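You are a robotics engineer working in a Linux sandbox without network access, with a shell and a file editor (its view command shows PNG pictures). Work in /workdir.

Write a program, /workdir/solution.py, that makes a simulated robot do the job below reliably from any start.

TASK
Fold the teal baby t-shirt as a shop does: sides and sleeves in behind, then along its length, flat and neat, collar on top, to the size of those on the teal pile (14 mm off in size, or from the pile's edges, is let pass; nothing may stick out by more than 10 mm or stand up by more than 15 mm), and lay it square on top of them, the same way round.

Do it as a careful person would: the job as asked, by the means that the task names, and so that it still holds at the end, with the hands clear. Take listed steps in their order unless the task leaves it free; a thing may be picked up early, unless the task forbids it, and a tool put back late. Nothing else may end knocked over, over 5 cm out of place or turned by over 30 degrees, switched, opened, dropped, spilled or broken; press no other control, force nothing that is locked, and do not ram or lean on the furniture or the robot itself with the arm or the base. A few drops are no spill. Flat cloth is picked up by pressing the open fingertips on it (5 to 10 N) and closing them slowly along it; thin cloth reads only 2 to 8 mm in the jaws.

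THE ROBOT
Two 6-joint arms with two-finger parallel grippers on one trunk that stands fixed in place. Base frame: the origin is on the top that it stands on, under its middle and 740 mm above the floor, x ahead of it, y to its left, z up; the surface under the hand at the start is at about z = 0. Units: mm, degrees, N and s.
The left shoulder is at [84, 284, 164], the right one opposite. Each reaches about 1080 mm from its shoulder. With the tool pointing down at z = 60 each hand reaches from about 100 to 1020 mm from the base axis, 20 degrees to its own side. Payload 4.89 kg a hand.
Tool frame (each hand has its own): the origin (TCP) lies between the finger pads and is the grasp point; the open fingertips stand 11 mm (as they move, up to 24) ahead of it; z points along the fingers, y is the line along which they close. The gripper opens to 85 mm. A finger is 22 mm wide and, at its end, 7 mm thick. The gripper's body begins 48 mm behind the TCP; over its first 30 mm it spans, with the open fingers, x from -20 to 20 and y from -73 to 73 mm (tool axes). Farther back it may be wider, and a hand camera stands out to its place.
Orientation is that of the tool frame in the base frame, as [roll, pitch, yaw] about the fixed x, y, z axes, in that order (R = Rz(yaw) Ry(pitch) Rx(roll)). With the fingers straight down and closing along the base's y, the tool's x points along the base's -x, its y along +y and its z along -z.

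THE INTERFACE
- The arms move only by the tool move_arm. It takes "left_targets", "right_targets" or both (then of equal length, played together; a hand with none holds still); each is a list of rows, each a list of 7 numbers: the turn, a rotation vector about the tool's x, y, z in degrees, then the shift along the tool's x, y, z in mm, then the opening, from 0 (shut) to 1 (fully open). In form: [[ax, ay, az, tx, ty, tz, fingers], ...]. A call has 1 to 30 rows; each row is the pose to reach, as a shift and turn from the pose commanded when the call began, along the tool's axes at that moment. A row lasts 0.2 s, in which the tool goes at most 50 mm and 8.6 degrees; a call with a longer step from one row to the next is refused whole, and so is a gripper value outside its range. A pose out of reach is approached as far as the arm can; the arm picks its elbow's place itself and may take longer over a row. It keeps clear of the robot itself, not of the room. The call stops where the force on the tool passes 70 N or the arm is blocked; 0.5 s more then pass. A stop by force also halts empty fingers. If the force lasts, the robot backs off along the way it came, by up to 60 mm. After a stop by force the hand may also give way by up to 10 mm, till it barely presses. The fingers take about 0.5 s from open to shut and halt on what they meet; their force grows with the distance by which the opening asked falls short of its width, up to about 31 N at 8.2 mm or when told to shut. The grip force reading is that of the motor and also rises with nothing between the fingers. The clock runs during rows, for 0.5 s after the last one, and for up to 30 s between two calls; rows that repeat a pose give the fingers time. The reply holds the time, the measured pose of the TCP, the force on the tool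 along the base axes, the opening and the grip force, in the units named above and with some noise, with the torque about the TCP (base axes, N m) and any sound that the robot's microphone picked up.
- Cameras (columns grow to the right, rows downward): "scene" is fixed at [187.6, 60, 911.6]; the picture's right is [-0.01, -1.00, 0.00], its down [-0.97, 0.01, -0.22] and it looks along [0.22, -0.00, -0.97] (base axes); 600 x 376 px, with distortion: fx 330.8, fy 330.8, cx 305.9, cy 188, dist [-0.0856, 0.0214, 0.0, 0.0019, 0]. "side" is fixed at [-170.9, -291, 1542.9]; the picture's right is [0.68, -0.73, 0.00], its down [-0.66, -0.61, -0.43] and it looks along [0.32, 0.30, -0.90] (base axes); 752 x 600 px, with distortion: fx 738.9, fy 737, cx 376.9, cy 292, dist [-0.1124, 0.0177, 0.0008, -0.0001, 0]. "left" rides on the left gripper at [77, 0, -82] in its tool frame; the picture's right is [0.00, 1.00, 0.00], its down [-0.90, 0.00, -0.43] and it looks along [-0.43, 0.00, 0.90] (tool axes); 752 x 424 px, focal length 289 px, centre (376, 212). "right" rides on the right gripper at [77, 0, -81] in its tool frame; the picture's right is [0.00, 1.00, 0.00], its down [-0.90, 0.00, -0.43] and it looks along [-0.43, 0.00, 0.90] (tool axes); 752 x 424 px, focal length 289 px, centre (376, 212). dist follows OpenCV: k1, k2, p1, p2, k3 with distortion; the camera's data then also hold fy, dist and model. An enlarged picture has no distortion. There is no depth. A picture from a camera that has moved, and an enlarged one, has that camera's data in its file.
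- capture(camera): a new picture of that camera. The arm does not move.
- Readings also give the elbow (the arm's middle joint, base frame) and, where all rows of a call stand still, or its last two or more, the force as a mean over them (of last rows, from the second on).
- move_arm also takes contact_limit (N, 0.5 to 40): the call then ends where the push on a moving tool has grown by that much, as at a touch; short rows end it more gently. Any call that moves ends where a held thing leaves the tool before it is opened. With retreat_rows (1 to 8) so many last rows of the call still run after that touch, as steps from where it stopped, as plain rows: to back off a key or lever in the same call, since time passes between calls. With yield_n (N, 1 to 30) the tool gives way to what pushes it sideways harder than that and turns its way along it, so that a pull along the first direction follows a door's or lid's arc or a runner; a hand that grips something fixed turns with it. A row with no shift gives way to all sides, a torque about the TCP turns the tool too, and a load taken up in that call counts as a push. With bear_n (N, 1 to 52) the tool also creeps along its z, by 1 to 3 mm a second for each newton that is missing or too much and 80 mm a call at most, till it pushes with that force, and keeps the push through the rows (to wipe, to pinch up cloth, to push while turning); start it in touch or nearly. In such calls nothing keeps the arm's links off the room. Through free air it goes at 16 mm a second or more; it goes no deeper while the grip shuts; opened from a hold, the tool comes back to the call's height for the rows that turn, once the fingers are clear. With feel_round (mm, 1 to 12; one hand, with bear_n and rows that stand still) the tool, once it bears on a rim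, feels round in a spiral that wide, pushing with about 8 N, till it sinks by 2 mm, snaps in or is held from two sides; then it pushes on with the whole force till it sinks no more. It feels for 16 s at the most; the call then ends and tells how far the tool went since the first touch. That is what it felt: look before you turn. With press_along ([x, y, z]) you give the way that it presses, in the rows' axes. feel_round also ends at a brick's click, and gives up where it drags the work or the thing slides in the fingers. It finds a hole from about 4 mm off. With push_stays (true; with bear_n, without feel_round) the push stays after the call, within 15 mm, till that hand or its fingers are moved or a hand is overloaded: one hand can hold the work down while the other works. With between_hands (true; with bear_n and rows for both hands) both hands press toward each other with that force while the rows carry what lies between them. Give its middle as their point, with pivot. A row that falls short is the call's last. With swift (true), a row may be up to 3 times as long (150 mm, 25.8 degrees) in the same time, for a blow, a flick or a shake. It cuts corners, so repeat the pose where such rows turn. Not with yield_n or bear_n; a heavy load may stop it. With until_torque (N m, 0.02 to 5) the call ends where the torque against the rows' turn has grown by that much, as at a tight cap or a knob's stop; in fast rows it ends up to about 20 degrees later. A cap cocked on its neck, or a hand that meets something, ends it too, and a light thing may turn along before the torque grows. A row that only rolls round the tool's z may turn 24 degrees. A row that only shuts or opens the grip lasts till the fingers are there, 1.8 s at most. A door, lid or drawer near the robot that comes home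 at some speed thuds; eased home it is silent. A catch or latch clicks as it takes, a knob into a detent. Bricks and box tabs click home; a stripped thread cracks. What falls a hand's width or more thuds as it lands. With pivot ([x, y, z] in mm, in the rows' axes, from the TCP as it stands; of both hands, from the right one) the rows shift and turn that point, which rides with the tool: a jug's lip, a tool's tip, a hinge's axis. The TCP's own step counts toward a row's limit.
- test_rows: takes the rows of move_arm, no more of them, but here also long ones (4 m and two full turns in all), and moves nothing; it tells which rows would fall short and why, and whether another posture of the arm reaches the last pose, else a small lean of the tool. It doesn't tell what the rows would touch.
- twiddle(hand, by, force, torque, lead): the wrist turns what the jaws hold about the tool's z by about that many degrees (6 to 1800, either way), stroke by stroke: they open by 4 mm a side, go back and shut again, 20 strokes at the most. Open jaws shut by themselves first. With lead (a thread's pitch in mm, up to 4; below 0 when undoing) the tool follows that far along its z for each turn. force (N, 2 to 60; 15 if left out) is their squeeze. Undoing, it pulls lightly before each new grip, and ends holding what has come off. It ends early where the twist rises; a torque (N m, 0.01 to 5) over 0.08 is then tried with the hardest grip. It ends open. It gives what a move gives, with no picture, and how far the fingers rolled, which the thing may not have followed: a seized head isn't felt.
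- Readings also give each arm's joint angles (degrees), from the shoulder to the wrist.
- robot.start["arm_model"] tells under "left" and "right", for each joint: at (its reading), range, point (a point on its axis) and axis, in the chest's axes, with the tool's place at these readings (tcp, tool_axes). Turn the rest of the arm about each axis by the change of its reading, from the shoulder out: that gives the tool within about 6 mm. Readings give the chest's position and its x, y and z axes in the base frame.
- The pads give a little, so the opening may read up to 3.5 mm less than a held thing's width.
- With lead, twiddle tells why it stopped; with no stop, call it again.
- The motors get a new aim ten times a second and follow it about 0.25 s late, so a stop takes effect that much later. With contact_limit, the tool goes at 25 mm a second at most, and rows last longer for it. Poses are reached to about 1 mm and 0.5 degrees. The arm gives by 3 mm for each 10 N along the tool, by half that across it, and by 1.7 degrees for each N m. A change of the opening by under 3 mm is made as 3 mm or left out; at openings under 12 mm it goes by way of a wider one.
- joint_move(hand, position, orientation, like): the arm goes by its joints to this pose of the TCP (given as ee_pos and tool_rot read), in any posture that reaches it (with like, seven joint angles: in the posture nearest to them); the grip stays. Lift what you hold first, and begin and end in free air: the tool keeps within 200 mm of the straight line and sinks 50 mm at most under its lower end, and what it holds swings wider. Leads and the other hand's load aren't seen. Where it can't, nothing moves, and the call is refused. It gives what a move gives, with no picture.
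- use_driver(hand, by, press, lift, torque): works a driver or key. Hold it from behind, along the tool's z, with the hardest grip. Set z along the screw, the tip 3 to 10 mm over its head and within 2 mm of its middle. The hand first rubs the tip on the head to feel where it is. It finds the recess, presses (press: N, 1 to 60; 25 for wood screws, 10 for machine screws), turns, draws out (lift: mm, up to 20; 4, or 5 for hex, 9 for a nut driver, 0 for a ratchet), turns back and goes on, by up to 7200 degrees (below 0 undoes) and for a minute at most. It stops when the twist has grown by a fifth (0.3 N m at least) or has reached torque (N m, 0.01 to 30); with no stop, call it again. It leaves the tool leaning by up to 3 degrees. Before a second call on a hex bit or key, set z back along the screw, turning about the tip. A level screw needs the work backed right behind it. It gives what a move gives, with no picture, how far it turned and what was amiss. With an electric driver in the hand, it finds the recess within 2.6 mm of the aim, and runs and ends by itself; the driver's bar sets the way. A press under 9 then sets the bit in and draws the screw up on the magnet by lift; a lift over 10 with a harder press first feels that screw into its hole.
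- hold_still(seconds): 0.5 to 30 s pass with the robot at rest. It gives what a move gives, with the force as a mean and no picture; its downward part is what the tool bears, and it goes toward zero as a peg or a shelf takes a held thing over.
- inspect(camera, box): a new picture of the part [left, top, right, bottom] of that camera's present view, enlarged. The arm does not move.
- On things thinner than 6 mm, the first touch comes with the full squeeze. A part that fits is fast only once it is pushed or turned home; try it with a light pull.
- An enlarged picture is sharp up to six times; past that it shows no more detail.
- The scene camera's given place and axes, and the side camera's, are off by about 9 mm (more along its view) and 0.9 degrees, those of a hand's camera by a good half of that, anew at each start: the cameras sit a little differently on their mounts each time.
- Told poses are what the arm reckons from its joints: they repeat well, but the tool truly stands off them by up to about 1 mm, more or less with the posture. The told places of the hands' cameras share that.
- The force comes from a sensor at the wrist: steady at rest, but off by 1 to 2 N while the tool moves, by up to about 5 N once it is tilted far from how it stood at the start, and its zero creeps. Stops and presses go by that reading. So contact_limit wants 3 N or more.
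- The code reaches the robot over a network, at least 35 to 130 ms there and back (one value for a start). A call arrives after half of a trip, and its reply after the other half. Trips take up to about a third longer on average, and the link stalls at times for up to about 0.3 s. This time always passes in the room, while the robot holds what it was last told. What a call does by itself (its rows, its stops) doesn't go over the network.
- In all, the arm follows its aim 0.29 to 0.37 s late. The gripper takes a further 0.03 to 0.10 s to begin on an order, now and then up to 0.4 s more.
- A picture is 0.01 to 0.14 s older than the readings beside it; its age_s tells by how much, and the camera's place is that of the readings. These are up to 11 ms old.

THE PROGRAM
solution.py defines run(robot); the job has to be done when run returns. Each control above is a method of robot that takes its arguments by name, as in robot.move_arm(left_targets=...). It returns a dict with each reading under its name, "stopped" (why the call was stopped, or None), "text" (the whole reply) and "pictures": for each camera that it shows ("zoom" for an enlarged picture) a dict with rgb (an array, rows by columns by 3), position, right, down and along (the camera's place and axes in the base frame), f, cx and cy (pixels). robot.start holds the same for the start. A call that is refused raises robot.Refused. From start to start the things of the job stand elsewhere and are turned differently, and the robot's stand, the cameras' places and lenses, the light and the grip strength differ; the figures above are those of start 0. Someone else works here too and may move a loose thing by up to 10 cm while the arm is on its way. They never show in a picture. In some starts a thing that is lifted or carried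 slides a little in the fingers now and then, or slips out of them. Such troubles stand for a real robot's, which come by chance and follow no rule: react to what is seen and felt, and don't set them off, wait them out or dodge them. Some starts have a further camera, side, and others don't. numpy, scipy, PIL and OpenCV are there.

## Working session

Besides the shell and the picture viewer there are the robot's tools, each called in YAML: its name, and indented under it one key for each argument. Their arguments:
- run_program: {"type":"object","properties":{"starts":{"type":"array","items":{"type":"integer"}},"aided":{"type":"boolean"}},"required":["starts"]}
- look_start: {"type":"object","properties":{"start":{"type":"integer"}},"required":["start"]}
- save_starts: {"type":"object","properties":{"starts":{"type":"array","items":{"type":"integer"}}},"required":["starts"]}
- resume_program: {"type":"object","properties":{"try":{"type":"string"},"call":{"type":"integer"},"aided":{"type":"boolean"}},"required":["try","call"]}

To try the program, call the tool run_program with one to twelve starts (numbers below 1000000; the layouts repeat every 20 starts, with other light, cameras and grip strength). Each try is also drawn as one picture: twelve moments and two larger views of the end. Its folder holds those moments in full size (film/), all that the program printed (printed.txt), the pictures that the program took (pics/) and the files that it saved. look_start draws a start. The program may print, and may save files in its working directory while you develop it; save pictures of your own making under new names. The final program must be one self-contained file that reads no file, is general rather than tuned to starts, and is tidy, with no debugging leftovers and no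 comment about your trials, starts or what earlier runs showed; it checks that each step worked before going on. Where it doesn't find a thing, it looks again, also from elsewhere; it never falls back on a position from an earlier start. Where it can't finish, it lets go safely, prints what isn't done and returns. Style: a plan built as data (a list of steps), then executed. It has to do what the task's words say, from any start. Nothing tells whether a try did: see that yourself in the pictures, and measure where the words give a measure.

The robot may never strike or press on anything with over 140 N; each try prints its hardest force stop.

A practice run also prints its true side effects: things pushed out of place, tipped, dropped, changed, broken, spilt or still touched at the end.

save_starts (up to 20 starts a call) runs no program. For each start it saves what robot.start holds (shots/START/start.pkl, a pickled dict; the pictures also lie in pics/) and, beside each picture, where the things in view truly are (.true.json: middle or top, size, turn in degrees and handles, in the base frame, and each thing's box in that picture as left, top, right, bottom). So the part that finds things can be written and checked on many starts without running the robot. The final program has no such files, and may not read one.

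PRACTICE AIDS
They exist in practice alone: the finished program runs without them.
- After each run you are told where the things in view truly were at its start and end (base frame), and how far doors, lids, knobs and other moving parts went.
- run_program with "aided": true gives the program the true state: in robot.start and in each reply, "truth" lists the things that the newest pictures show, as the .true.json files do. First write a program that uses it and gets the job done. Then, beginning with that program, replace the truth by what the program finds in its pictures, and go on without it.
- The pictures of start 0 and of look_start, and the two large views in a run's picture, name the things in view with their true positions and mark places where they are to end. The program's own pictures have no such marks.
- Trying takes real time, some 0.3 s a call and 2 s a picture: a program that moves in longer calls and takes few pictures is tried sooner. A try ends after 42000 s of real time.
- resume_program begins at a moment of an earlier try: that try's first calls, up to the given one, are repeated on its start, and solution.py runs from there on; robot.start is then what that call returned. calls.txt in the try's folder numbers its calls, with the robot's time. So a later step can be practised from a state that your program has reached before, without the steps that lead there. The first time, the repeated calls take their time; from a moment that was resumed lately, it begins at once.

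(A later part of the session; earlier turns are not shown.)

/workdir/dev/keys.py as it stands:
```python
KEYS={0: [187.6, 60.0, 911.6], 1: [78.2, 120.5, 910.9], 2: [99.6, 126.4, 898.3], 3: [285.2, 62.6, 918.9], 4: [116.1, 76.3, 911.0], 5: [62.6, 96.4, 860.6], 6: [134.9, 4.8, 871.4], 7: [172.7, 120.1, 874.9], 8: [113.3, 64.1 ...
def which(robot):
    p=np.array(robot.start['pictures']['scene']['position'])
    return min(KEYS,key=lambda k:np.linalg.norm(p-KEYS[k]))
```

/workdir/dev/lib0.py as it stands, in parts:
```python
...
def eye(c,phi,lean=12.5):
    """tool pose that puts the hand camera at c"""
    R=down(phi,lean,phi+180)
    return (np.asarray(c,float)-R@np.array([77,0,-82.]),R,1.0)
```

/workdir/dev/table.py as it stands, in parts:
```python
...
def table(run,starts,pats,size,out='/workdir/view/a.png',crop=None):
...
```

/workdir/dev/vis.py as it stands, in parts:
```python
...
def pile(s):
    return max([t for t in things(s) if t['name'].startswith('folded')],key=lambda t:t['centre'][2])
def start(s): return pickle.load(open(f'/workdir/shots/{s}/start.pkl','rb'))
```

View /workdir/view/a.png

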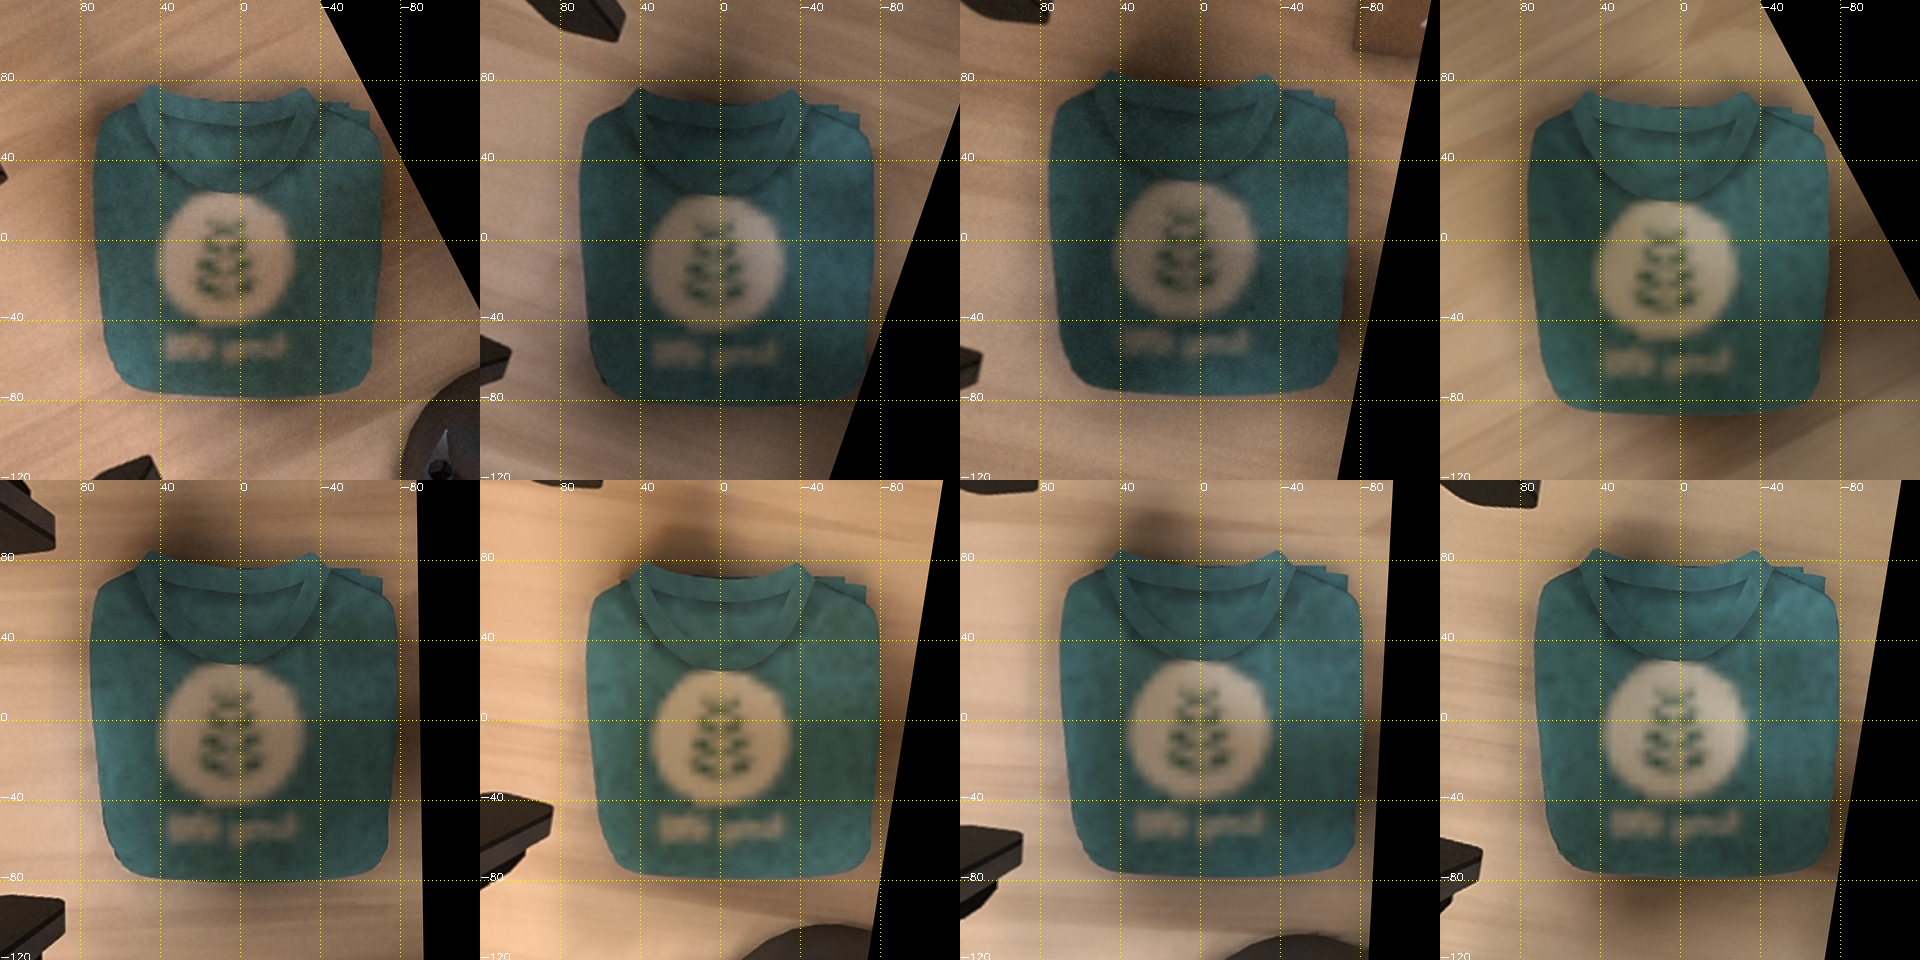

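```bash
mkdir -p /workdir/src; cd /workdir/src; cat > a_head.py <<'EOF'
"""Fold the teal baby t-shirt with two hands and lay it on the teal pile.

Lengths are in mm and angles in degrees. On a shirt, u runs toward the collar and v to its left.
"""
from collections import namedtuple

import cv2
import numpy as np
from scipy.optimize import least_squares
from scipy.spatial import cKDTree
from scipy.spatial.transform import Rotation

HANDS = ('left', 'right')
SIDE = {'left': 1, 'right': -1}


class Trouble(Exception):
    """A step cannot be finished."""


class Slipped(Trouble):
    """The cloth has left a hand."""


# ---------------------------------------------------------------- plane geometry

def toward(heading):
    return np.array([np.cos(np.radians(heading)), np.sin(np.radians(heading))])


def heading_of(vector):
    return float(np.degrees(np.arctan2(vector[1], vector[0])))


def wrap(angle):
    return (angle + 180) % 360 - 180


def distance(a, b):
    return float(np.linalg.norm(np.subtract(a, b)))


class Frame:
    """A place and a heading on the table."""

    def __init__(self, origin, heading):
        self.origin, self.heading = np.array(origin, float), float(heading)
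        self.axes = np.array([toward(heading), toward(heading + 90)])

    def __call__(self, u, v):
        return self.world((u, v))

    def world(self, points):
        return self.origin + np.asarray(points, float) @ self.axes

    def local(self, points):
        return (np.asarray(points, float) - self.origin) @ self.axes.T

    def moved(self, u, v=0, turn=0):
        return Frame(self(u, v), self.heading + turn)

    def near(self, other, shift, turn):
        return distance(self.origin, other.origin) <= shift and abs(wrap(self.heading - other.heading)) <= turn


class Border:
    """Points on the border of teal cloth, each with its outward normal."""

    def __init__(self, points, normals):
        self.points, self.normals = np.reshape(points, (-1, 2)), np.reshape(normals, (-1, 2))

    def __len__(self):
        return len(self.points)

    def __getitem__(self, chosen):
        return Border(self.points[chosen], self.normals[chosen])

    def __add__(self, other):
        return Border(np.vstack([self.points, other.points]), np.vstack([self.normals, other.normals]))

    @classmethod
    def of(cls, polygon):
        """The border of an anticlockwise polygon."""
        points, normals = [], []
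        for a, b in zip(polygon, np.roll(polygon, -1, axis=0)):
            count = max(1, round(distance(a, b)))
            points.append(a + np.outer((np.arange(count) + 0.5) / count, b - a))
            normals.append(np.tile(toward(heading_of(b - a) - 90), (count, 1)))
        return cls(np.vstack(points), np.vstack(normals))

    def seen_from(self, frame):
        return Border(frame.local(self.points), self.normals @ frame.axes.T)

    def around(self, point, radius):
        return self[np.linalg.norm(self.points - point, axis=1) < radius]

    def within(self, u_range, v_range):
        low, high = np.sort([u_range, v_range]).T
        return self[np.all((self.points > low) & (self.points < high), axis=1)]

    def facing(self, heading):
        return self[self.normals @ toward(heading) > 0.75]

    def matches(self, other):
        """For each point of the other border, the distance and index of the nearest one facing the same way."""
        own, theirs = (np.hstack([b.points, 12 * b.normals]) for b in (self, other))
        index = cKDTree(own).query(theirs)[1]
        gaps = np.linalg.norm(other.points - self.points[index], axis=1)
        return np.where(np.sum(other.normals * self.normals[index], axis=1) > 0.6, gaps, np.inf), index


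def symmetric(left_half):
    """The anticlockwise polygon whose left half is given from the hem to the collar."""
    half = np.array(left_half, float)
    return np.vstack([half[:-1] * [1, -1], half[:0:-1]])


EOF
cat > b_model.py <<'EOF'
# ---------------------------------------------------------------- the garment

SHIRT = symmetric([(0, 0), (0, 135), (205.5, 137), (192, 173), (263, 219.5), (270, 209), (349, 62),
                   (359.5, 46.5), (351, 36), (345, 19), (343, 0)])
SHIRT_BORDER = Border.of(SHIRT)
SHIRT_LENGTH = 359.5
SEAM_SLOPE = 28.4


EOF
cat > c_vision.py <<'EOF'
# ---------------------------------------------------------------- seeing

def is_teal(rgb):
    r, g, b = np.moveaxis(rgb, -1, 0)
    return (g - r > 0.065 * (g + r + 10)) & (b < 1.2 * g) & (b > 0.72 * g)


def is_warm(rgb):
    """The wood of the table and the cream of the print."""
    r, g, b = np.moveaxis(rgb, -1, 0)
    return (g - r < 0.03 * (g + r)) & (b < 0.87 * r) & (r > 40)


class View:
    """One picture, with the place of its camera."""

    def __init__(self, picture):
        self.rgb = cv2.GaussianBlur(np.asarray(picture['rgb'], np.float32), (0, 0), 0.9)
        self.told = (np.array(picture['position'], float),
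                     np.array([picture[axis] for axis in ('right', 'down', 'along')], float))
        self.place, self.axes = self.told
        self.lens = np.array([[picture['f'], 0, picture['cx']],
                              [0, picture.get('fy', picture['f']), picture['cy']], [0, 0, 1]], float)
        self.dist = np.array(picture.get('dist') if picture.get('dist') is not None else [0] * 5, float)
        self.rays = None

    def correct(self, error):
        """Allow for how the camera sits on its mount: a shift and a turn along its own axes."""
        place, axes = self.told
        self.place = place + error[:3] @ axes
        self.axes = Rotation.from_rotvec(error[3:], degrees=True).as_matrix() @ axes

    def pixels(self, points):
        x, y, depth = np.moveaxis((points - self.place) @ self.axes.T, -1, 0)
        x, y = x / np.maximum(depth, 1), y / np.maximum(depth, 1)
        k1, k2, p1, p2, k3 = self.dist
        r2 = np.minimum(x * x + y * y, 2.0)
        gain = 1 + r2 * (k1 + r2 * (k2 + r2 * k3))
        bent = np.stack([x * gain + 2 * p1 * x * y + p2 * (r2 + 2 * x * x),
                         y * gain + 2 * p2 * x * y + p1 * (r2 + 2 * y * y)], axis=-1)
        return bent * np.diag(self.lens)[:2] + self.lens[:2, 2]

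    def colours(self, pixels):
        return cv2.remap(self.rgb, pixels.astype(np.float32), None, cv2.INTER_LINEAR)

    def hide(self, corners):
        """Blank out the body with these corners."""
        hull = cv2.convexHull(np.clip(self.pixels(corners), -5000, 5000).astype(np.int32))
        cv2.fillConvexPoly(self.rgb, hull, (0, 0, 0))

    def from_above(self, frame, reach, z, grain):
        """The colours on the level z, in a square about the frame's origin, indexed by v and u."""
        ticks = np.arange(-reach, reach + grain / 2, grain)
        points = frame.world(np.stack(np.meshgrid(ticks, ticks), axis=-1))
        return self.colours(self.pixels(np.dstack([points, np.full(points.shape[:2], z)])))

    def trace(self):
        """The rays to where teal meets wood or print, each with a second ray just outside the teal."""
        mask = cv2.morphologyEx(is_teal(self.rgb).astype(np.uint8), cv2.MORPH_OPEN, np.ones((3, 3), np.uint8))
        contours = [c[:, 0] for c in cv2.findContours(mask, cv2.RETR_LIST, cv2.CHAIN_APPROX_NONE)[0] if len(c) > 60]
        if not contours:
            return np.zeros((0, 2, 3))
        spots = np.vstack(contours)[:30000]
        smooth = cv2.GaussianBlur(mask.astype(np.float32), (0, 0), 2.5)
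        out = -np.stack([slope[spots[:, 1], spots[:, 0]] for slope in np.gradient(smooth)[::-1]], axis=1)
        out /= np.linalg.norm(out, axis=1, keepdims=True) + 1e-9
        steps = np.linspace(-3, 4, 15)
        across = self.colours(spots[:, None] + steps[:, None] * out[:, None])
        good = is_teal(across[:, 0]) & is_warm(across[:, -1]) & (across[:, -1, 0] > across[:, 0, 0])
        if not good.any():
            return np.zeros((0, 2, 3))
        green = (across[..., 1] - across[..., 0])[good]
        share = np.clip((green - green[:, -1:]) / (green[:, :1] - green[:, -1:]), 0, 1)
        edge = spots[good] + (steps[0] - 0.25 + 0.5 * share.sum(axis=1))[:, None] * out[good]
        along = out[good] @ [[0, 1], [-1, 0]]
        pairs = np.stack([edge, edge + along], axis=1).reshape(-1, 1, 2)
        flat = cv2.undistortPoints(pairs, self.lens, self.dist).reshape(-1, 2, 2)
        return np.dstack([flat, np.ones(flat.shape[:2])])

    def border(self, z):
        """The border of all teal in the picture, taken to lie on the level z."""
        if self.rays is None:
            self.rays = self.trace()
        rays = self.rays @ self.axes
        points = self.place[:2] + rays[..., :2] * ((self.place[2] - z) / np.maximum(-rays[..., 2:], 0.05))
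        normals = (points[:, 1] - points[:, 0]) @ [[0, 1], [-1, 0]]
        return Border(points[:, 0], normals / np.linalg.norm(normals, axis=1, keepdims=True))


def borders(views, z):
    return sum((view.border(z) for view in views), Border([], []))


def search(views, polygon, z, middle, reach, headings):
    """Where a teal polygon on wood agrees best with the pictures, and how well (1 at best)."""
    grain, margin = 5, 25
    centre = (polygon.min(axis=0) + polygon.max(axis=0)) / 2
    half = int((np.linalg.norm(polygon - centre, axis=1).max() + margin) / grain) + 1
    span = grain * (reach // grain + half)
    layers = [view.from_above(Frame(middle, 0), span, z, grain) for view in views]
    evidence = np.clip(sum(is_teal(rgb).astype(np.float32) - is_warm(rgb) for rgb in layers), -1, 1)
    best = (-1, None)
    for heading in headings:
        shape = np.zeros((2 * half + 1,) * 2, np.float32)
        corners = Frame((0, 0), heading).world(polygon - centre) / grain + half
        cv2.fillPoly(shape, [np.round(corners).astype(np.int32)], 1)
        kernel = 2 * shape - cv2.dilate(shape, np.ones((2 * margin // grain + 1,) * 2, np.uint8))
        _, score, _, spot = cv2.minMaxLoc(cv2.matchTemplate(evidence, kernel / np.abs(kernel).sum(), cv2.TM_CCORR))
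        if score > best[0]:
            best = (score, Frame(middle + (np.array(spot) + half) * grain - span, heading).moved(*-centre))
    return best[1], best[0]


def fit(pattern, seen, frame, reaches=(24, 14, 8, 5, 4)):
    """The frame that lays the pattern on the border seen, and the length of the pattern that is borne out."""
    centre = pattern.points.mean(axis=0)
    for reach in reaches:
        local = seen.seen_from(frame)
        gaps, index = pattern.matches(local)
        if np.sum(gaps < reach) < 20:
            return frame, 0
        points, partners = local.points[gaps < reach], pattern[index[gaps < reach]]
        misses = np.sum((points - partners.points) * partners.normals, axis=1)
        levers = np.sum((partners.points - centre) @ [[0, 1], [-1, 0]] * partners.normals, axis=1)
        slopes = np.column_stack([partners.normals, np.radians(levers)])
        weighted = slopes.T / (1 + (3 * misses / reach) ** 2)
        u, v, turn = np.linalg.solve(weighted @ slopes + np.eye(3), weighted @ misses)
        frame = frame.moved(*(centre + (u, v)), turn).moved(*-centre)
    return frame, int(np.sum(seen.seen_from(frame).matches(pattern)[0] < reaches[-1]))


def camera_error(views, shirt):
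    """The error of one camera's mounting, and the flat shirt's frame, that make all its views of the shirt agree."""
    def placed(values):
        for view in views:
            view.correct(values[:6])
        frame = shirt.moved(*values[6:])
        return frame, borders(views, 1.5).seen_from(frame)

    def misses(values, chosen, partners):
        offsets = np.sum((placed(values)[1].points[chosen] - partners.points) * partners.normals, axis=1)
        return np.concatenate([offsets, values[:6] / [3, 3, 3, 0.3, 0.3, 0.3]])

    values = np.zeros(9)
    for reach in (20, 8, 4):
        gaps, index = SHIRT_BORDER.matches(placed(values)[1])
        chosen = gaps < reach
        values = least_squares(misses, values, loss='soft_l1', f_scale=reach / 5, diff_step=None, x_scale='jac',
                               max_nfev=12, args=(chosen, SHIRT_BORDER[index[chosen]])).x
    return values[:6], placed(values)[0]


EOF
cat > /workdir/dev/load.py <<'EOF'
import glob
def source(parts='abcdefg'):
    return ''.join(open(f).read() for f in sorted(glob.glob('/workdir/src/[a-z]_*.py')) if f.split('/')[-1][0] in parts)
def load(parts='abcdefg'):
    import types; m=types.ModuleType('sol'); exec(compile(source(parts),'sol','exec'),m.__dict__); return m
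EOF
cd /workdir/dev; cat > t1.py <<'EOF'
import time,numpy as np
from load import load
from vis import start,frame
from keys import KEYS
S=load('abc')
for k in KEYS:
    st=start(k); o,a,_=frame(k); t=time.time()
    V={c:S.View(p) for c,p in st['pictures'].items()}
    out=[]
    for cams in (list(V),[c for c in V if c!='side']):
        vs=[V[c] for c in cams]
        F,sc=S.search(vs,S.SHIRT,1.5,np.array([380,0]),450,range(-180,180,5))
        G,sup=S.fit(S.SHIRT_BORDER,S.borders(vs,1.5),F)
        T=S.Frame(o,a)
        out.append(f'{sc:.2f} {np.round(T.local(F(180,0))-[180,0])} {F.heading-a:5.1f} -> {np.round(T.local(G(180,0))-[180,0])} {G.heading-a:5.1f} {sup}')
    print(k,len(V),*out,f'{time.time()-t:.2f}',sep=' | ')
print(len(S.SHIRT_BORDER))
EOF
python t1.py
```

```text
0 | 4 | 0.90 [ 3. -2.]  -0.9 -> [ 3. -2.]  -0.1 1334 | 0.85 [ 8. -7.]  -0.9 -> [ 4. -2.]  -0.1 829 | 1.50
1 | 3 | 0.88 [-4.  2.]   0.6 -> [-4.  4.]   0.3 808 | 0.88 [-4.  2.]   0.6 -> [-4.  4.]   0.3 808 | 1.20
2 | 3 | 0.93 [ 1. -2.]   0.9 -> [ 3. -2.]   0.1 1342 | 0.93 [ 1. -2.]   0.9 -> [ 3. -2.]   0.1 1342 | 1.28
3 | 4 | 0.88 [2. 9.]   1.4 -> [1. 5.]   0.5 1085 | 0.89 [8. 5.]   1.4 -> [3. 3.]   1.0 720 | 1.23
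4 | 4 | 0.89 [-4.  6.]   2.2 -> [-4.  0.]   0.0 1386 | 0.83 [ 2. 15.]   2.2 -> [-1.  8.]   2.0 471 | 1.25
5 | 3 | 0.92 [-15.   3.]   0.5 -> [-15.   2.]   0.5 1388 | 0.92 [-15.   3.]   0.5 -> [-15.   2.]   0.5 1388 | 1.13
6 | 4 | 0.88 [-4. -7.]  -1.9 -> [-7. -5.]   0.2 1188 | 0.88 [ -5. -12.]   3.1 -> [-7. -5.]   0.8 939 | 1.38
7 | 4 | 0.93 [-5. -8.]  -0.2 -> [-3. -9.]   0.1 1410 | 0.91 [-6. -3.]  -0.2 -> [-1. -8.]   0.0 881 | 1.24
8 | 4 | 0.92 [3. 0.]   2.3 -> [3. 3.]   0.3 1379 | 0.91 [ 8. -1.]   2.3 -> [ 5. -2.]   0.7 966 | 1.33
9 | 3 | 0.82 [-5. -8.]  -0.8 -> [-5. -5.]   0.7 696 | 0.82 [-5. -8.]  -0.8 -> [-5. -5.]   0.7 696 | 1.36
10 | 4 | 0.92 [-4.  9.]   0.6 -> [-2.  6.]  -0.2 1218 | 0.90 [1. 9.]   0.6 -> [-1.  9.]   0.2 980 | 1.25
11 | 4 | 0.92 [-5.  5.]   1.1 -> [-4.  0.]   0.2 1298 | 0.90 [-0.  6.]   1.1 -> [-1.  2.]   0.7 1224 | 1.02
12 | 3 | 0.93 [2. 1.]   0.5 -> [2. 1.]  -0.1 1242 | 0.93 [2. 1.]   0.5 -> [2. 1.]  -0.1 1242 | 1.01
13 | 4 | 0.83 [-5. -5.]  -2.4 -> [-4. -3.]  -0.0 1155 | 0.94 [-5. -5.]  -2.4 -> [-6. -4.]  -0.5 1396 | 1.34
14 | 4 | 0.89 [-8.  7.]   1.2 -> [-8.  2.]   0.2 1339 | 0.87 [-2. 10.]   1.2 -> [-4.  4.]  -0.9 909 | 1.28
15 | 4 | 0.89 [-4.  4.]  -2.1 -> [-1.  5.]  -0.7 1004 | 0.91 [-9.  4.]  -2.1 -> [-2.  4.]  -0.7 915 | 1.22
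16 | 4 | 0.88 [-3.  2.]  -1.7 -> [-3.  2.]  -1.6 893 | 0.92 [-8.  6.]  -1.7 -> [-10.   3.]  -0.4 1059 | 1.12
17 | 4 | 0.89 [1. 7.]   2.1 -> [1. 5.]  -0.1 1077 | 0.90 [-10.  12.]   2.1 -> [-3.  7.]   0.0 919 | 1.38
18 | 4 | 0.88 [ 2. -6.]   1.7 -> [ 4. -8.]   0.3 1386 | 0.88 [ 1. -1.]   1.7 -> [ 2. -6.]   0.2 1216 | 1.33
19 | 4 | 0.88 [-3.  1.]  -1.7 -> [1. 0.]   0.6 1376 | 0.91 [-1. -3.]  -1.7 -> [ 1. -0.]   0.6 1382 | 1.39
35 | 3 | 0.90 [ 0. -2.]   2.9 -> [-2.  0.]   0.5 1092 | 0.90 [ 0. -2.]   2.9 -> [-2.  0.]   0.5 1092 | 1.17
55 | 4 | 0.90 [2. 8.]  -2.1 -> [3. 6.]  -1.7 1141 | 0.92 [2. 8.]  -2.1 -> [2. 5.]  -1.5 973 | 1.24
75 | 4 | 0.84 [ 5. -2.]  -2.1 -> [ 4. -8.]  -1.0 879 | 0.87 [-0. -7.]   2.9 -> [ -1. -11.]   0.8 1224 | 1.45
95 | 4 | 0.93 [2. 8.]  -2.1 -> [1. 6.]  -0.7 1229 | 0.92 [2. 8.]  -2.1 -> [1. 4.]  -0.4 877 | 1.40
115 | 3 | 0.93 [-5. -1.]  -2.1 -> [-5. -1.]  -1.2 1227 | 0.93 [-5. -1.]  -2.1 -> [-5. -1.]  -1.2 1227 | 1.51
135 | 4 | 0.89 [-0. -7.]  -2.3 -> [ 0. -5.]   0.0 1352 | 0.86 [ 0. -2.]   2.7 -> [-0. -5.]   0.2 1045 | 1.30
155 | 4 | 0.94 [1. 3.]  -2.1 -> [3. 2.]  -0.7 1396 | 0.93 [ 0. -2.]  -2.1 -> [4. 1.]  -0.7 1357 | 1.43
175 | 3 | 0.92 [-4.  4.]   2.9 -> [-6.  3.]   0.7 834 | 0.92 [-4.  4.]   2.9 -> [-6.  3.]   0.7 834 | 1.43
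195 | 4 | 0.92 [ 2. 13.]  -2.1 -> [ 1. 11.]  -1.0 1329 | 0.91 [2. 8.]  -2.1 -> [2. 7.]  -1.0 1067 | 1.41
215 | 4 | 0.88 [ 5. -2.]   2.9 -> [ 4. -1.]   0.1 1365 | 0.90 [ 5. -7.]  -2.1 -> [ 4. -3.]  -0.0 1278 | 1.48
235 | 4 | 0.91 [-4.  3.]   2.7 -> [-3.  3.]   0.5 1227 | 0.92 [-5. -2.]   2.7 -> [-3. -4.]   0.8 1249 | 1.38
1428
```

```bash
cd /workdir/dev; cat > t2.py <<'EOF'
import pickle,glob,cv2,numpy as np,itertools
from load import load
from lib0 import reach
S=load('abc')
def finger(w,s):
    r=reach(w)
    return np.array([(x,s*y,z) for x in (-14,14) for y,z in ((w/2-3,r+3),(w/2+12,r+3),(w/2-3,r-42),(w/2+32,r-42),(w/2-3,-60),(78,-60))])
ims=[]
for f in ['006_start0/*07_pre_left','006_start2/*08_pre_right','006_start5/*start_right','007_start55/*strip_left','007_start135/*pack_left','007_start55/*Lrel_left']:
    p=pickle.load(open(glob.glob('/workdir/runs/'+f+'.pkl')[0],'rb')); V=S.View(p); P,R=p['tool']; w=p['width']
    im=np.array(p['rgb']).copy()
    for s in (1,-1):
        c=P+finger(w,s)@R.T; V.hide(c)
        cv2.polylines(im,[cv2.convexHull(V.pixels(c).astype(np.int32))],True,(255,255,0))
    B=V.border(2); px=V.pixels(np.c_[B.points,np.full(len(B),2)]); p2=V.pixels(np.c_[B.points+B.normals*6,np.full(len(B),2)])
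    for a,b in zip(px[::12],p2[::12]): cv2.line(im,tuple(np.round(a).astype(int)),tuple(np.round(b).astype(int)),(0,0,255))
    for a in px: cv2.circle(im,tuple(np.round(a).astype(int)),0,(255,0,0))
    ims.append(im); print(f,w,len(B))
cv2.imwrite('/workdir/view/a.png',np.vstack([np.hstack(ims[i:i+2]) for i in (0,2,4)])[:,:,::-1])
EOF
python t2.py
```

```text
006_start0/*07_pre_left 16.1 589
006_start2/*08_pre_right 16.0 497
006_start5/*start_right 85.2 1339
007_start55/*strip_left 84.8 1125
007_start135/*pack_left 85.1 841
007_start55/*Lrel_left 33.5 677
```

View /workdir/view/a.png

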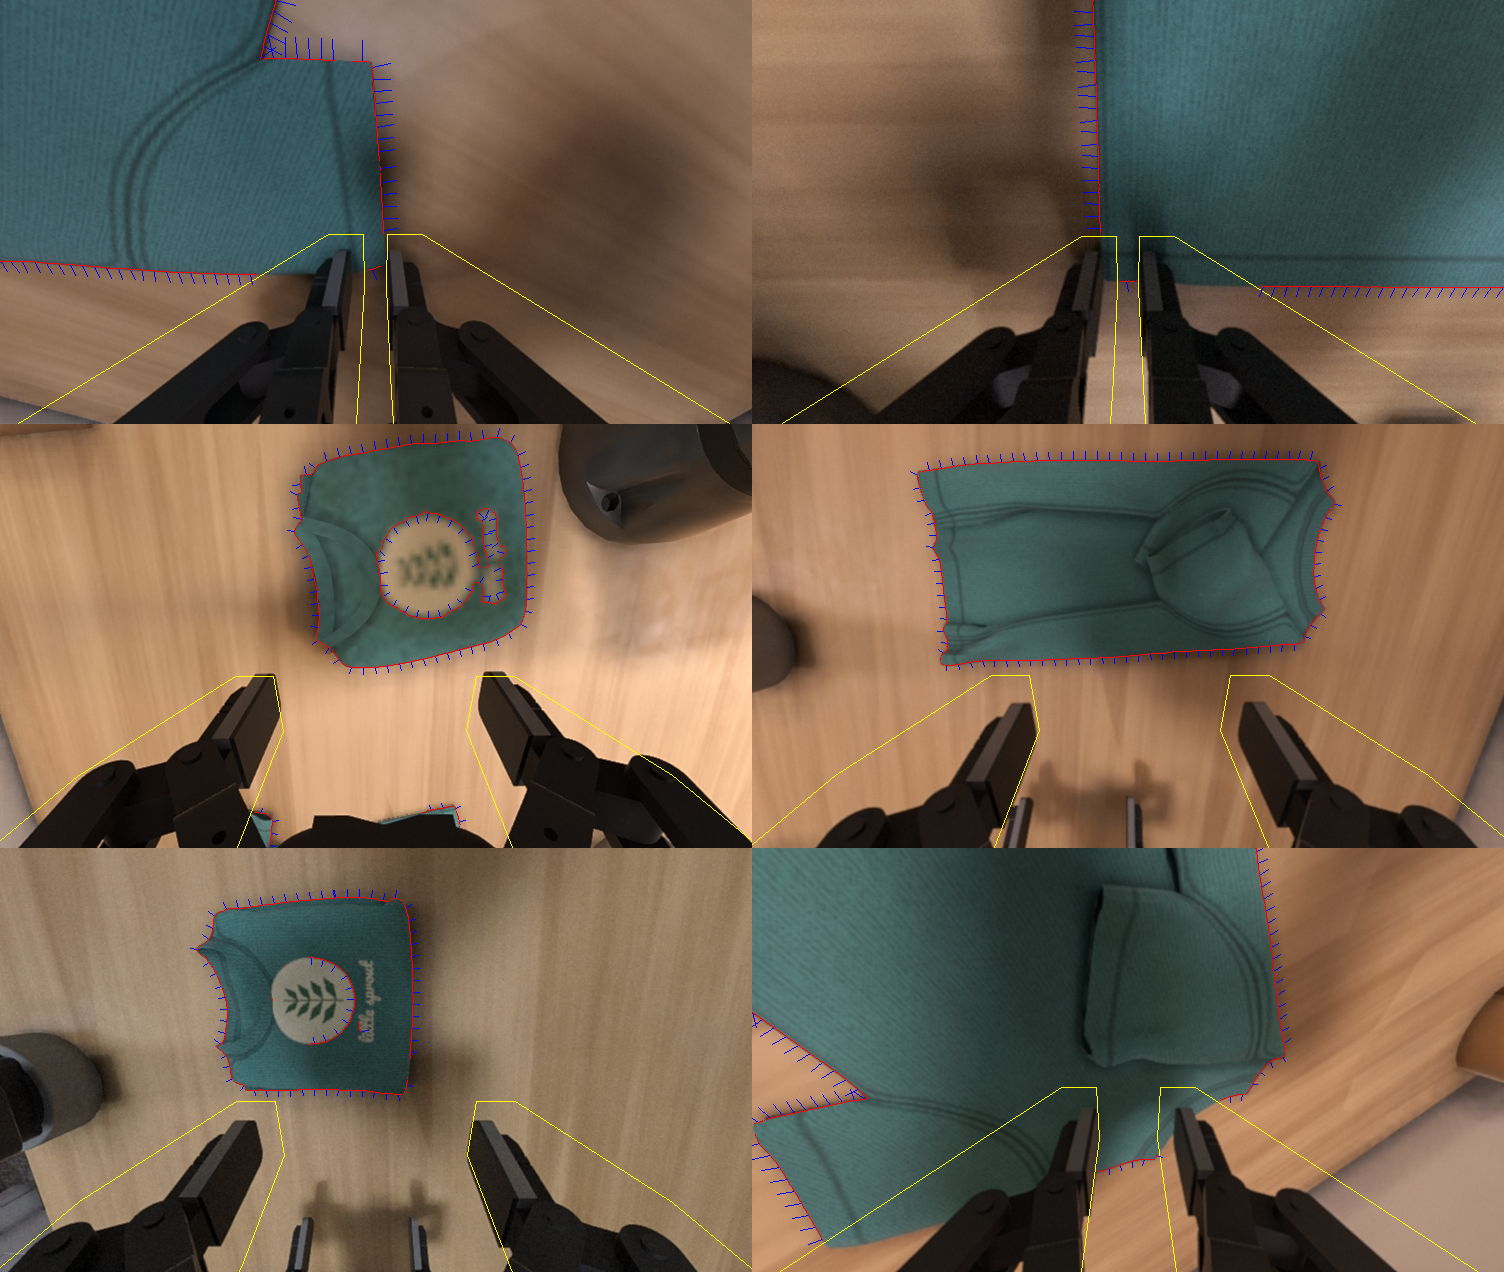

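```bash
cd /workdir/dev; python -c "
from vis import start
s=start(0); print([k for k in s]); print(s['chest position'] if 'chest position' in s else '', s['arm_model']['left']['point'][:2], s['arm_model'].keys())
for k in (3,7,12): print(start(k)['arm_model']['right']['point'][0],start(k).get('chest position'))
"; cat > t3.py <<'EOF'
import pickle,glob,cv2,numpy as np
from load import load
S=load('abc')
# colour of cream relative to teal in package pictures
for f in sorted(glob.glob('/workdir/runs/007_start*/*pack_left.pkl'))+sorted(glob.glob('/workdir/runs/006_start*/*start_right.pkl')):
    p=pickle.load(open(f,'rb')); V=S.View(p); m=S.is_teal(V.rgb).astype(np.uint8)
    n,l,st,_=cv2.connectedComponentsWithStats(m); big=(l==1+np.argmax(st[1:,4])).astype(np.uint8)
    c=max(cv2.findContours(big,cv2.RETR_EXTERNAL,1)[0],key=len); fill=cv2.drawContours(np.zeros_like(big),[c],0,1,-1)
    hole=cv2.erode(fill-big,np.ones((5,5)))>0; ring=(cv2.dilate(fill,np.ones((11,11)))-cv2.dilate(fill,np.ones((5,5))))>0
    def st(m):
        x=V.rgb[m]; t=(x[:,1]-x[:,0])/(x[:,1]+x[:,0]); b=x[:,2]/x[:,0]
        return f'tint {np.percentile(t,50):.2f} {np.percentile(t,90):.2f} b/r {np.percentile(b,50):.2f} {np.percentile(b,90):.2f}' if len(x) else '-'
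    print(f.split('/')[-2],'cream',st(hole),'| wood',st(ring),'| teal',st(cv2.erode(big,np.ones((7,7)))>0))
EOF
python t3.py
```

```text
['stopped', 'text', 't', 'left_ee_pos', 'left_tool_rot', 'left_wrist_force', 'left_moment', 'left_grip_width', 'left_finger_force', 'left_joint angles', 'left_elbow', 'right_ee_pos', 'right_tool_rot', 'right_wrist_force', 'right_moment', 'right_grip_width', 'right_finger_force', 'right_joint angles', 'right_elbow', 'chest position', 'chest axes', 'pictures', 'arm_model']
[-0.1, 0.1, 164.0] [[60.0, 420.0, 0.0], [84.4, 284.2, 0.0]] dict_keys(['left', 'right'])
[60.0, -420.0, 0.0] [-0.2, -0.1, 164.0]
[60.0, -420.0, 0.0] [0.1, -0.1, 164.0]
[60.0, -420.0, 0.0] [0.1, -0.1, 164.2]
007_start115 cream tint -0.06 0.01 b/r 0.70 0.75 | wood tint -0.11 -0.08 b/r 0.59 0.66 | teal tint 0.17 0.19 b/r 1.26 1.32
007_start135 cream tint -0.01 0.07 b/r 0.87 0.95 | wood tint -0.07 -0.06 b/r 0.71 0.75 | teal tint 0.25 0.26 b/r 1.67 1.73
007_start15 cream - | wood tint -0.12 -0.10 b/r 0.62 0.68 | teal tint 0.19 0.20 b/r 1.46 1.54
007_start155 cream tint -0.03 0.05 b/r 0.86 0.95 | wood tint -0.09 -0.07 b/r 0.72 0.76 | teal tint 0.23 0.24 b/r 1.68 1.77
007_start175 cream - | wood tint -0.10 -0.08 b/r 0.67 0.72 | teal tint 0.20 0.22 b/r 1.53 1.62
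007_start195 cream tint -0.04 0.02 b/r 0.77 0.82 | wood tint -0.10 -0.08 b/r 0.63 0.68 | teal tint 0.20 0.22 b/r 1.43 1.52
007_start215 cream tint -0.05 0.01 b/r 0.71 0.76 | wood tint -0.11 -0.09 b/r 0.58 0.63 | teal tint 0.19 0.20 b/r 1.30 1.37
007_start235 cream tint -0.05 0.02 b/r 0.75 0.79 | wood tint -0.11 -0.09 b/r 0.61 0.66 | teal tint 0.19 0.20 b/r 1.37 1.44
007_start35 cream tint -0.07 -0.01 b/r 0.72 0.76 | wood tint -0.13 -0.10 b/r 0.59 0.65 | teal tint 0.17 0.18 b/r 1.30 1.36
007_start55 cream tint -0.08 -0.03 b/r 0.72 0.76 | wood tint -0.13 -0.09 b/r 0.60 0.68 | teal tint 0.17 0.18 b/r 1.33 1.38
007_start75 cream tint -0.03 0.04 b/r 0.79 0.86 | wood tint -0.10 -0.08 b/r 0.64 0.69 | teal tint 0.22 0.23 b/r 1.52 1.58
007_start95 cream tint 0.01 0.02 b/r 0.92 0.95 | wood tint -0.06 -0.05 b/r 0.74 0.78 | teal tint 0.24 0.26 b/r 1.66 1.81
006_start0 cream tint -0.07 -0.03 b/r 0.73 0.81 | wood tint -0.12 -0.10 b/r 0.63 0.69 | teal tint 0.17 0.19 b/r 1.37 1.46
006_start1 cream tint -0.04 -0.00 b/r 0.81 0.88 | wood tint -0.11 -0.09 b/r 0.67 0.76 | teal tint 0.21 0.22 b/r 1.52 1.64
006_start11 cream tint -0.05 -0.00 b/r 0.81 0.90 | wood tint -0.13 -0.10 b/r 0.62 0.69 | teal tint 0.18 0.19 b/r 1.38 1.45
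006_start16 cream tint -0.05 -0.01 b/r 0.74 0.82 | wood tint -0.12 -0.11 b/r 0.60 0.64 | teal tint 0.18 0.20 b/r 1.33 1.47
006_start19 cream tint -0.05 -0.00 b/r 0.75 0.83 | wood tint -0.12 -0.10 b/r 0.59 0.65 | teal tint 0.20 0.21 b/r 1.41 1.46
006_start2 cream tint -0.05 0.00 b/r 0.79 0.87 | wood tint -0.11 -0.08 b/r 0.65 0.75 | teal tint 0.20 0.22 b/r 1.50 1.57
006_start3 cream tint -0.04 -0.00 b/r 0.76 0.81 | wood tint -0.10 -0.08 b/r 0.63 0.69 | teal tint 0.21 0.22 b/r 1.44 1.55
006_start4 cream tint -0.07 -0.02 b/r 0.70 0.80 | wood tint -0.11 -0.08 b/r 0.63 0.74 | teal tint 0.18 0.20 b/r 1.38 1.46
006_start5 cream tint -0.08 -0.02 b/r 0.65 0.77 | wood tint -0.12 -0.10 b/r 0.61 0.66 | teal tint 0.17 0.18 b/r 1.27 1.34
006_start6 cream tint -0.05 -0.00 b/r 0.77 0.86 | wood tint -0.09 -0.07 b/r 0.70 0.76 | teal tint 0.20 0.21 b/r 1.49 1.58
006_start7 cream tint -0.03 0.01 b/r 0.82 0.87 | wood tint -0.10 -0.08 b/r 0.65 0.71 | teal tint 0.21 0.22 b/r 1.52 1.60
006_start9 cream tint -0.05 -0.01 b/r 0.72 0.79 | wood tint -0.13 -0.10 b/r 0.56 0.64 | teal tint 0.19 0.19 b/r 1.30 1.38
```

```bash
cd /workdir/src; python - <<'EOF'
s=open('c_vision.py').read()
s=s.replace("""    return (g - r > 0.065 * (g + r + 10)) & (b < 1.2 * g) & (b > 0.72 * g)
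""","""    return (g - r > 0.08 * (g + r + 10)) & (b < 1.2 * g) & (b > 0.75 * g)
""")
s=s.replace("""    return (g - r < 0.03 * (g + r)) & (b < 0.87 * r) & (r > 40)
""","""    return (g - r < 0.04 * (g + r)) & (b < 0.95 * r) & (r > 35)


def balanced(rgb):
    \"\"\"The picture without its colour cast, judged by the teal in it.\"\"\"
    teal = rgb[is_teal(rgb)]
    if len(teal) < 1500:
        return rgb
    return rgb * np.clip(TEAL / np.median(teal / teal[:, 1:2], axis=0), 0.87, 1.15).astype(np.float32)
""")
s=s.replace("self.rgb = cv2.GaussianBlur(np.asarray(picture['rgb'], np.float32), (0, 0), 0.9)","self.rgb = balanced(cv2.GaussianBlur(np.asarray(picture['rgb'], np.float32), (0, 0), 0.9))")
i=s.index('def search('); j=s.index('def fit(')
s=s[:i]+'''def search(views, shapes, z, middle, reach):
    """The shape and the place near the middle that agree best with the pictures, and how well (1 at best).

    A shape is a square of cells on the level z: 1 for teal, -1 for wood or print and 0 for either.
    """
    half = len(shapes[0]) // 2
    span = GRAIN * (reach // GRAIN + half)
    layers = [view.from_above(middle, span, z, GRAIN) for view in views]
    evidence = np.clip(sum(is_teal(rgb).astype(np.float32) - is_warm(rgb) for rgb in layers), -1, 1)
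    peaks = [cv2.minMaxLoc(cv2.matchTemplate(evidence, (shape / np.abs(shape).sum()).astype(np.float32), cv2.TM_CCORR))
             for shape in shapes]
    best = int(np.argmax([peak[1] for peak in peaks]))
    return best, middle + (np.array(peaks[best][3]) + half) * GRAIN - span, peaks[best][1]


def find_flat_shirt(views):
    """The frame at the hem of the spread shirt, or None."""
    headings, half, shapes = range(-180, 180, 5), 60, []
    for heading in headings:
        cloth = np.zeros((2 * half + 1,) * 2, np.float32)
        corners = Frame((0, 0), heading).world(SHIRT - (SHIRT_LENGTH / 2, 0)) / GRAIN + half
        cv2.fillPoly(cloth, [np.round(corners).astype(np.int32)], 1)
        shapes.append(2 * cloth - cv2.dilate(cloth, np.ones((11, 11), np.uint8)))
    best, middle, score = search(views, shapes, 0, TABLE_MIDDLE, TABLE_REACH)
    if score < 0.6:
        return None
    return fit(SHIRT_BORDER, borders(views, CLOTH_TOP), Frame(middle, headings[best]).moved(-SHIRT_LENGTH / 2))[0]


def find_disc(views, z, middle, reach):
    """The rough place of a cream disc on teal, or None."""
    radii = np.hypot(*np.mgrid[-11:12, -11:12]) * GRAIN
    shape = 1.0 * ((radii > 40) & (radii < 55)) - 2.0 * ((radii > 15) & (radii < 29))
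    _, place, score = search(views, [shape], z, middle, reach)
    return place if score > 0.55 else None


def read_print(view, z, middle, reach):
    """The frame at the print's disc, heading for the collar, and the disc's radius; None if it is not in view."""
    centre = find_disc([view], z, middle, reach)
    if centre is None:
        return None
    radius, seen = DISC_RADIUS, view.border(z)
    for slack in (12, 6, 3):
        spokes = seen.points - centre
        lengths = np.linalg.norm(spokes, axis=1)
        rim = seen.points[(abs(lengths - radius) < slack) & (np.sum(spokes * seen.normals, axis=1) < -0.8 * lengths)]
        if len(rim) < 40:
            return None
        circle = np.linalg.lstsq(np.column_stack([2 * rim, np.ones(len(rim))]), np.sum(rim ** 2, axis=1), rcond=None)[0]
        centre, radius = circle[:2], np.sqrt(circle[2] + circle[:2] @ circle[:2])
    headings = np.arange(0, 360, 2)
    band = np.stack(np.meshgrid(np.linspace(-1.75, -1.3, 8), np.linspace(-0.9, 0.9, 24)), axis=-1).reshape(-1, 2)
    rgb = view.colours_at(np.array([Frame(centre, heading).world(radius * band) for heading in headings]), z)
    lettering = np.mean(rgb[..., 0] / (rgb[..., 1] + 1), axis=1)
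    weights = np.clip(lettering - (lettering.max() + np.median(lettering)) / 2, 0, None)
    return Frame(centre, heading_of(toward(headings) @ weights)), radius


'''+s[j:]
s=s.replace('''    def from_above(self, frame, reach, z, grain):
        """The colours on the level z, in a square about the frame's origin, indexed by v and u."""
        ticks = np.arange(-reach, reach + grain / 2, grain)
        points = frame.world(np.stack(np.meshgrid(ticks, ticks), axis=-1))
        return self.colours(self.pixels(np.dstack([points, np.full(points.shape[:2], z)])))
''','''    def colours_at(self, points, z):
        return self.colours(self.pixels(np.dstack([points, np.full(points.shape[:2], z)])))

    def from_above(self, middle, reach, z, grain):
        """The colours on the level z in a square about the middle, indexed by y and x."""
        ticks = np.arange(-reach, reach + grain / 2, grain)
        return self.colours_at(middle + np.stack(np.meshgrid(ticks, ticks), axis=-1), z)
''')
s=s.replace("borders(views, 1.5)","borders(views, CLOTH_TOP)").replace(" diff_step=None,","")
s+='''Piece = namedtuple('Piece', 'frame length width')


def straight(points):
    """The offset and slope of the line that gives the points' second coordinate, ignoring stray ones."""
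    line = np.array([0, np.median(points[:, 1])])
    for slack in (8, 4, 2):
        line = np.polyfit(*points.T, 1, w=1 / np.hypot(1, (points[:, 1] - np.polyval(line, points[:, 0])) / slack))
    return line[1], np.degrees(np.arctan(line[0]))


def measure(seen, guess):
    """The oblong with straight sides and a straight rear end that lies near the guess, or None."""
    frame, length, width = guess
    for slack in (40, 20, 14):
        local = seen.seen_from(frame)
        sides = [local.facing(90 * s).within((-0.33 * length, 0.33 * length), s * width / 2 + np.array([-slack, slack]))
                 for s in (1, -1)]
        rear = local.facing(180).within((-length / 2 - slack, -length / 2 + slack / 2), (-0.33 * width, 0.33 * width))
        front = local.within((length / 2 - slack, length / 2 + slack), (-0.4 * width, 0.4 * width))
        if min(map(len, (*sides, rear, front))) < 15:
            return None
        (left, left_turn), (right, right_turn) = (straight(side.points) for side in sides)
        back = np.median(rear.points[:, 0])
        tips = np.mean([np.max(front.points[:, 0], where=front.points[:, 1] * s > 0, initial=length / 2 - slack)
                        for s in (1, -1)])
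        frame = frame.moved((back + tips) / 2, (left + right) / 2, (left_turn + right_turn) / 2)
        length, width = tips - back, left - right
    return Piece(frame, length, width)


'''
open('c_vision.py','w').write(s)
s=open('b_model.py').read()
s=s.rstrip()+'''
CLOTH_TOP = 1.5
TEAL = np.array([0.67, 1, 0.98])
DISC_RADIUS = 33
TABLE_MIDDLE, TABLE_REACH = np.array([380, 0]), 550
GRAIN = 5


'''
open('b_model.py','w').write(s)
EOF
cd /workdir/dev; cat > t4.py <<'EOF'
import time,numpy as np,glob,pickle
from load import load
from vis import start,frame,pile
from keys import KEYS
S=load('abc')
for k in KEYS:
    st=start(k); o,a,_=frame(k); t=time.time()
    V={c:S.View(p) for c,p in st['pictures'].items() if c!='side'}
    G=S.find_flat_shirt(list(V.values())); T=S.Frame(o,a)
    d=S.find_disc(list(V.values()),40,S.TABLE_MIDDLE,S.TABLE_REACH)
    print(k,np.round(T.local(G(180,0))-[180,0]),round(G.heading-a,1),None if d is None else np.round(d-pile(k)['centre'][:2]),f'{time.time()-t:.2f}')
for f in sorted(glob.glob('/workdir/runs/006_start*/*start_right.pkl')):
    k=int(f.split('start')[1].split('/')[0]); p=pile(k); T=S.Frame(p['centre'][:2],p['yaw']+90)
    V=S.View(pickle.load(open(f,'rb'))); F,r=S.read_print(V,40,T.origin,150)
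    P=S.measure(V.border(30),S.Piece(F.moved(9),168,153))
    print(k,np.round(T.local(F.origin),1),round(S.wrap(F.heading-T.heading),1),round(r,1),'|',np.round(T.local(P.frame.origin),1),round(S.wrap(P.frame.heading-T.heading),1),round(P.length),round(P.width),np.round(P.frame.local(F.origin),1))
for f in sorted(glob.glob('/workdir/runs/007_start*/*pack_left.pkl')+glob.glob('/workdir/runs/007_start*/*end_left.pkl')):
    V=S.View(pickle.load(open(f,'rb'))); r=S.read_print(V,20,np.array([290,45]),150)
    if r is None: print(f,None); continue
    F,r=r; P=S.measure(V.border(10),S.Piece(F,178,163))
    print(f[-30:],np.round(F.origin),round(F.heading),round(r,1),P and (np.round(P.frame.origin),round(P.frame.heading),round(P.length),round(P.width),np.round(P.frame.local(F.origin),1)))
EOF
python t4.py
```

```text
0 [ 4. -2.] -0.2 [ 2. 10.] 0.68
1 [-5.  4.] 0.8 [-2. 19.] 0.67
2 [ 3. -2.] 0.1 [-4.  1.] 0.85
3 [3. 2.] 1.1 [9. 5.] 0.66
4 [-2.  7.] 1.9 [-2. 30.] 0.68
5 [-14.   1.] 0.5 [-17.   7.] 0.67
6 [-7. -6.] 0.6 [-5. -8.] 0.72
7 [-1. -8.] 0.1 [-14.  23.] 0.73
8 [ 5. -1.] 1.2 [1. 3.] 0.76
9 [-5. -5.] 0.7 [ 2. -1.] 0.68
10 [-1.  9.] 0.2 [-1. 37.] 0.74
11 [-1.  2.] 0.7 [ 1. 30.] 0.75
12 [2. 1.] -0.1 [ 0. 10.] 0.74
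13 [-6. -4.] -0.6 [-16.  -1.] 0.74
14 [-4.  4.] -0.9 [ 2. 36.] 0.77
15 [-2.  4.] -0.8 [-23.  16.] 0.67
16 [-10.   3.] -0.4 [-18.  19.] 0.66
17 [-3.  6.] -0.1 [-20.  13.] 0.74
18 [ 2. -6.] 0.2 [-3.  6.] 0.66
19 [ 1. -0.] 0.6 [1. 3.] 0.70
35 [-2.  1.] 0.5 [2. 6.] 0.63
55 [2. 5.] -1.5 [-3. 26.] 0.65Traceback (most recent call last):
  File "/workdir/dev/t4.py", line 11, in <module>
    print(k,np.round(T.local(G(180,0))-[180,0]),round(G.heading-a,1),None if d is None else np.round(d-pile(k)['centre'][:2]),f'{time.time()-t:.2f}')
                                                                                                       ~~~~^^^
  File "/workdir/dev/vis.py", line 33, in pile
    return max([t for t in things(s) if t['name'].startswith('folded')],key=lambda t:t['centre'][2])
ValueError: max() iterable argument is empty
```

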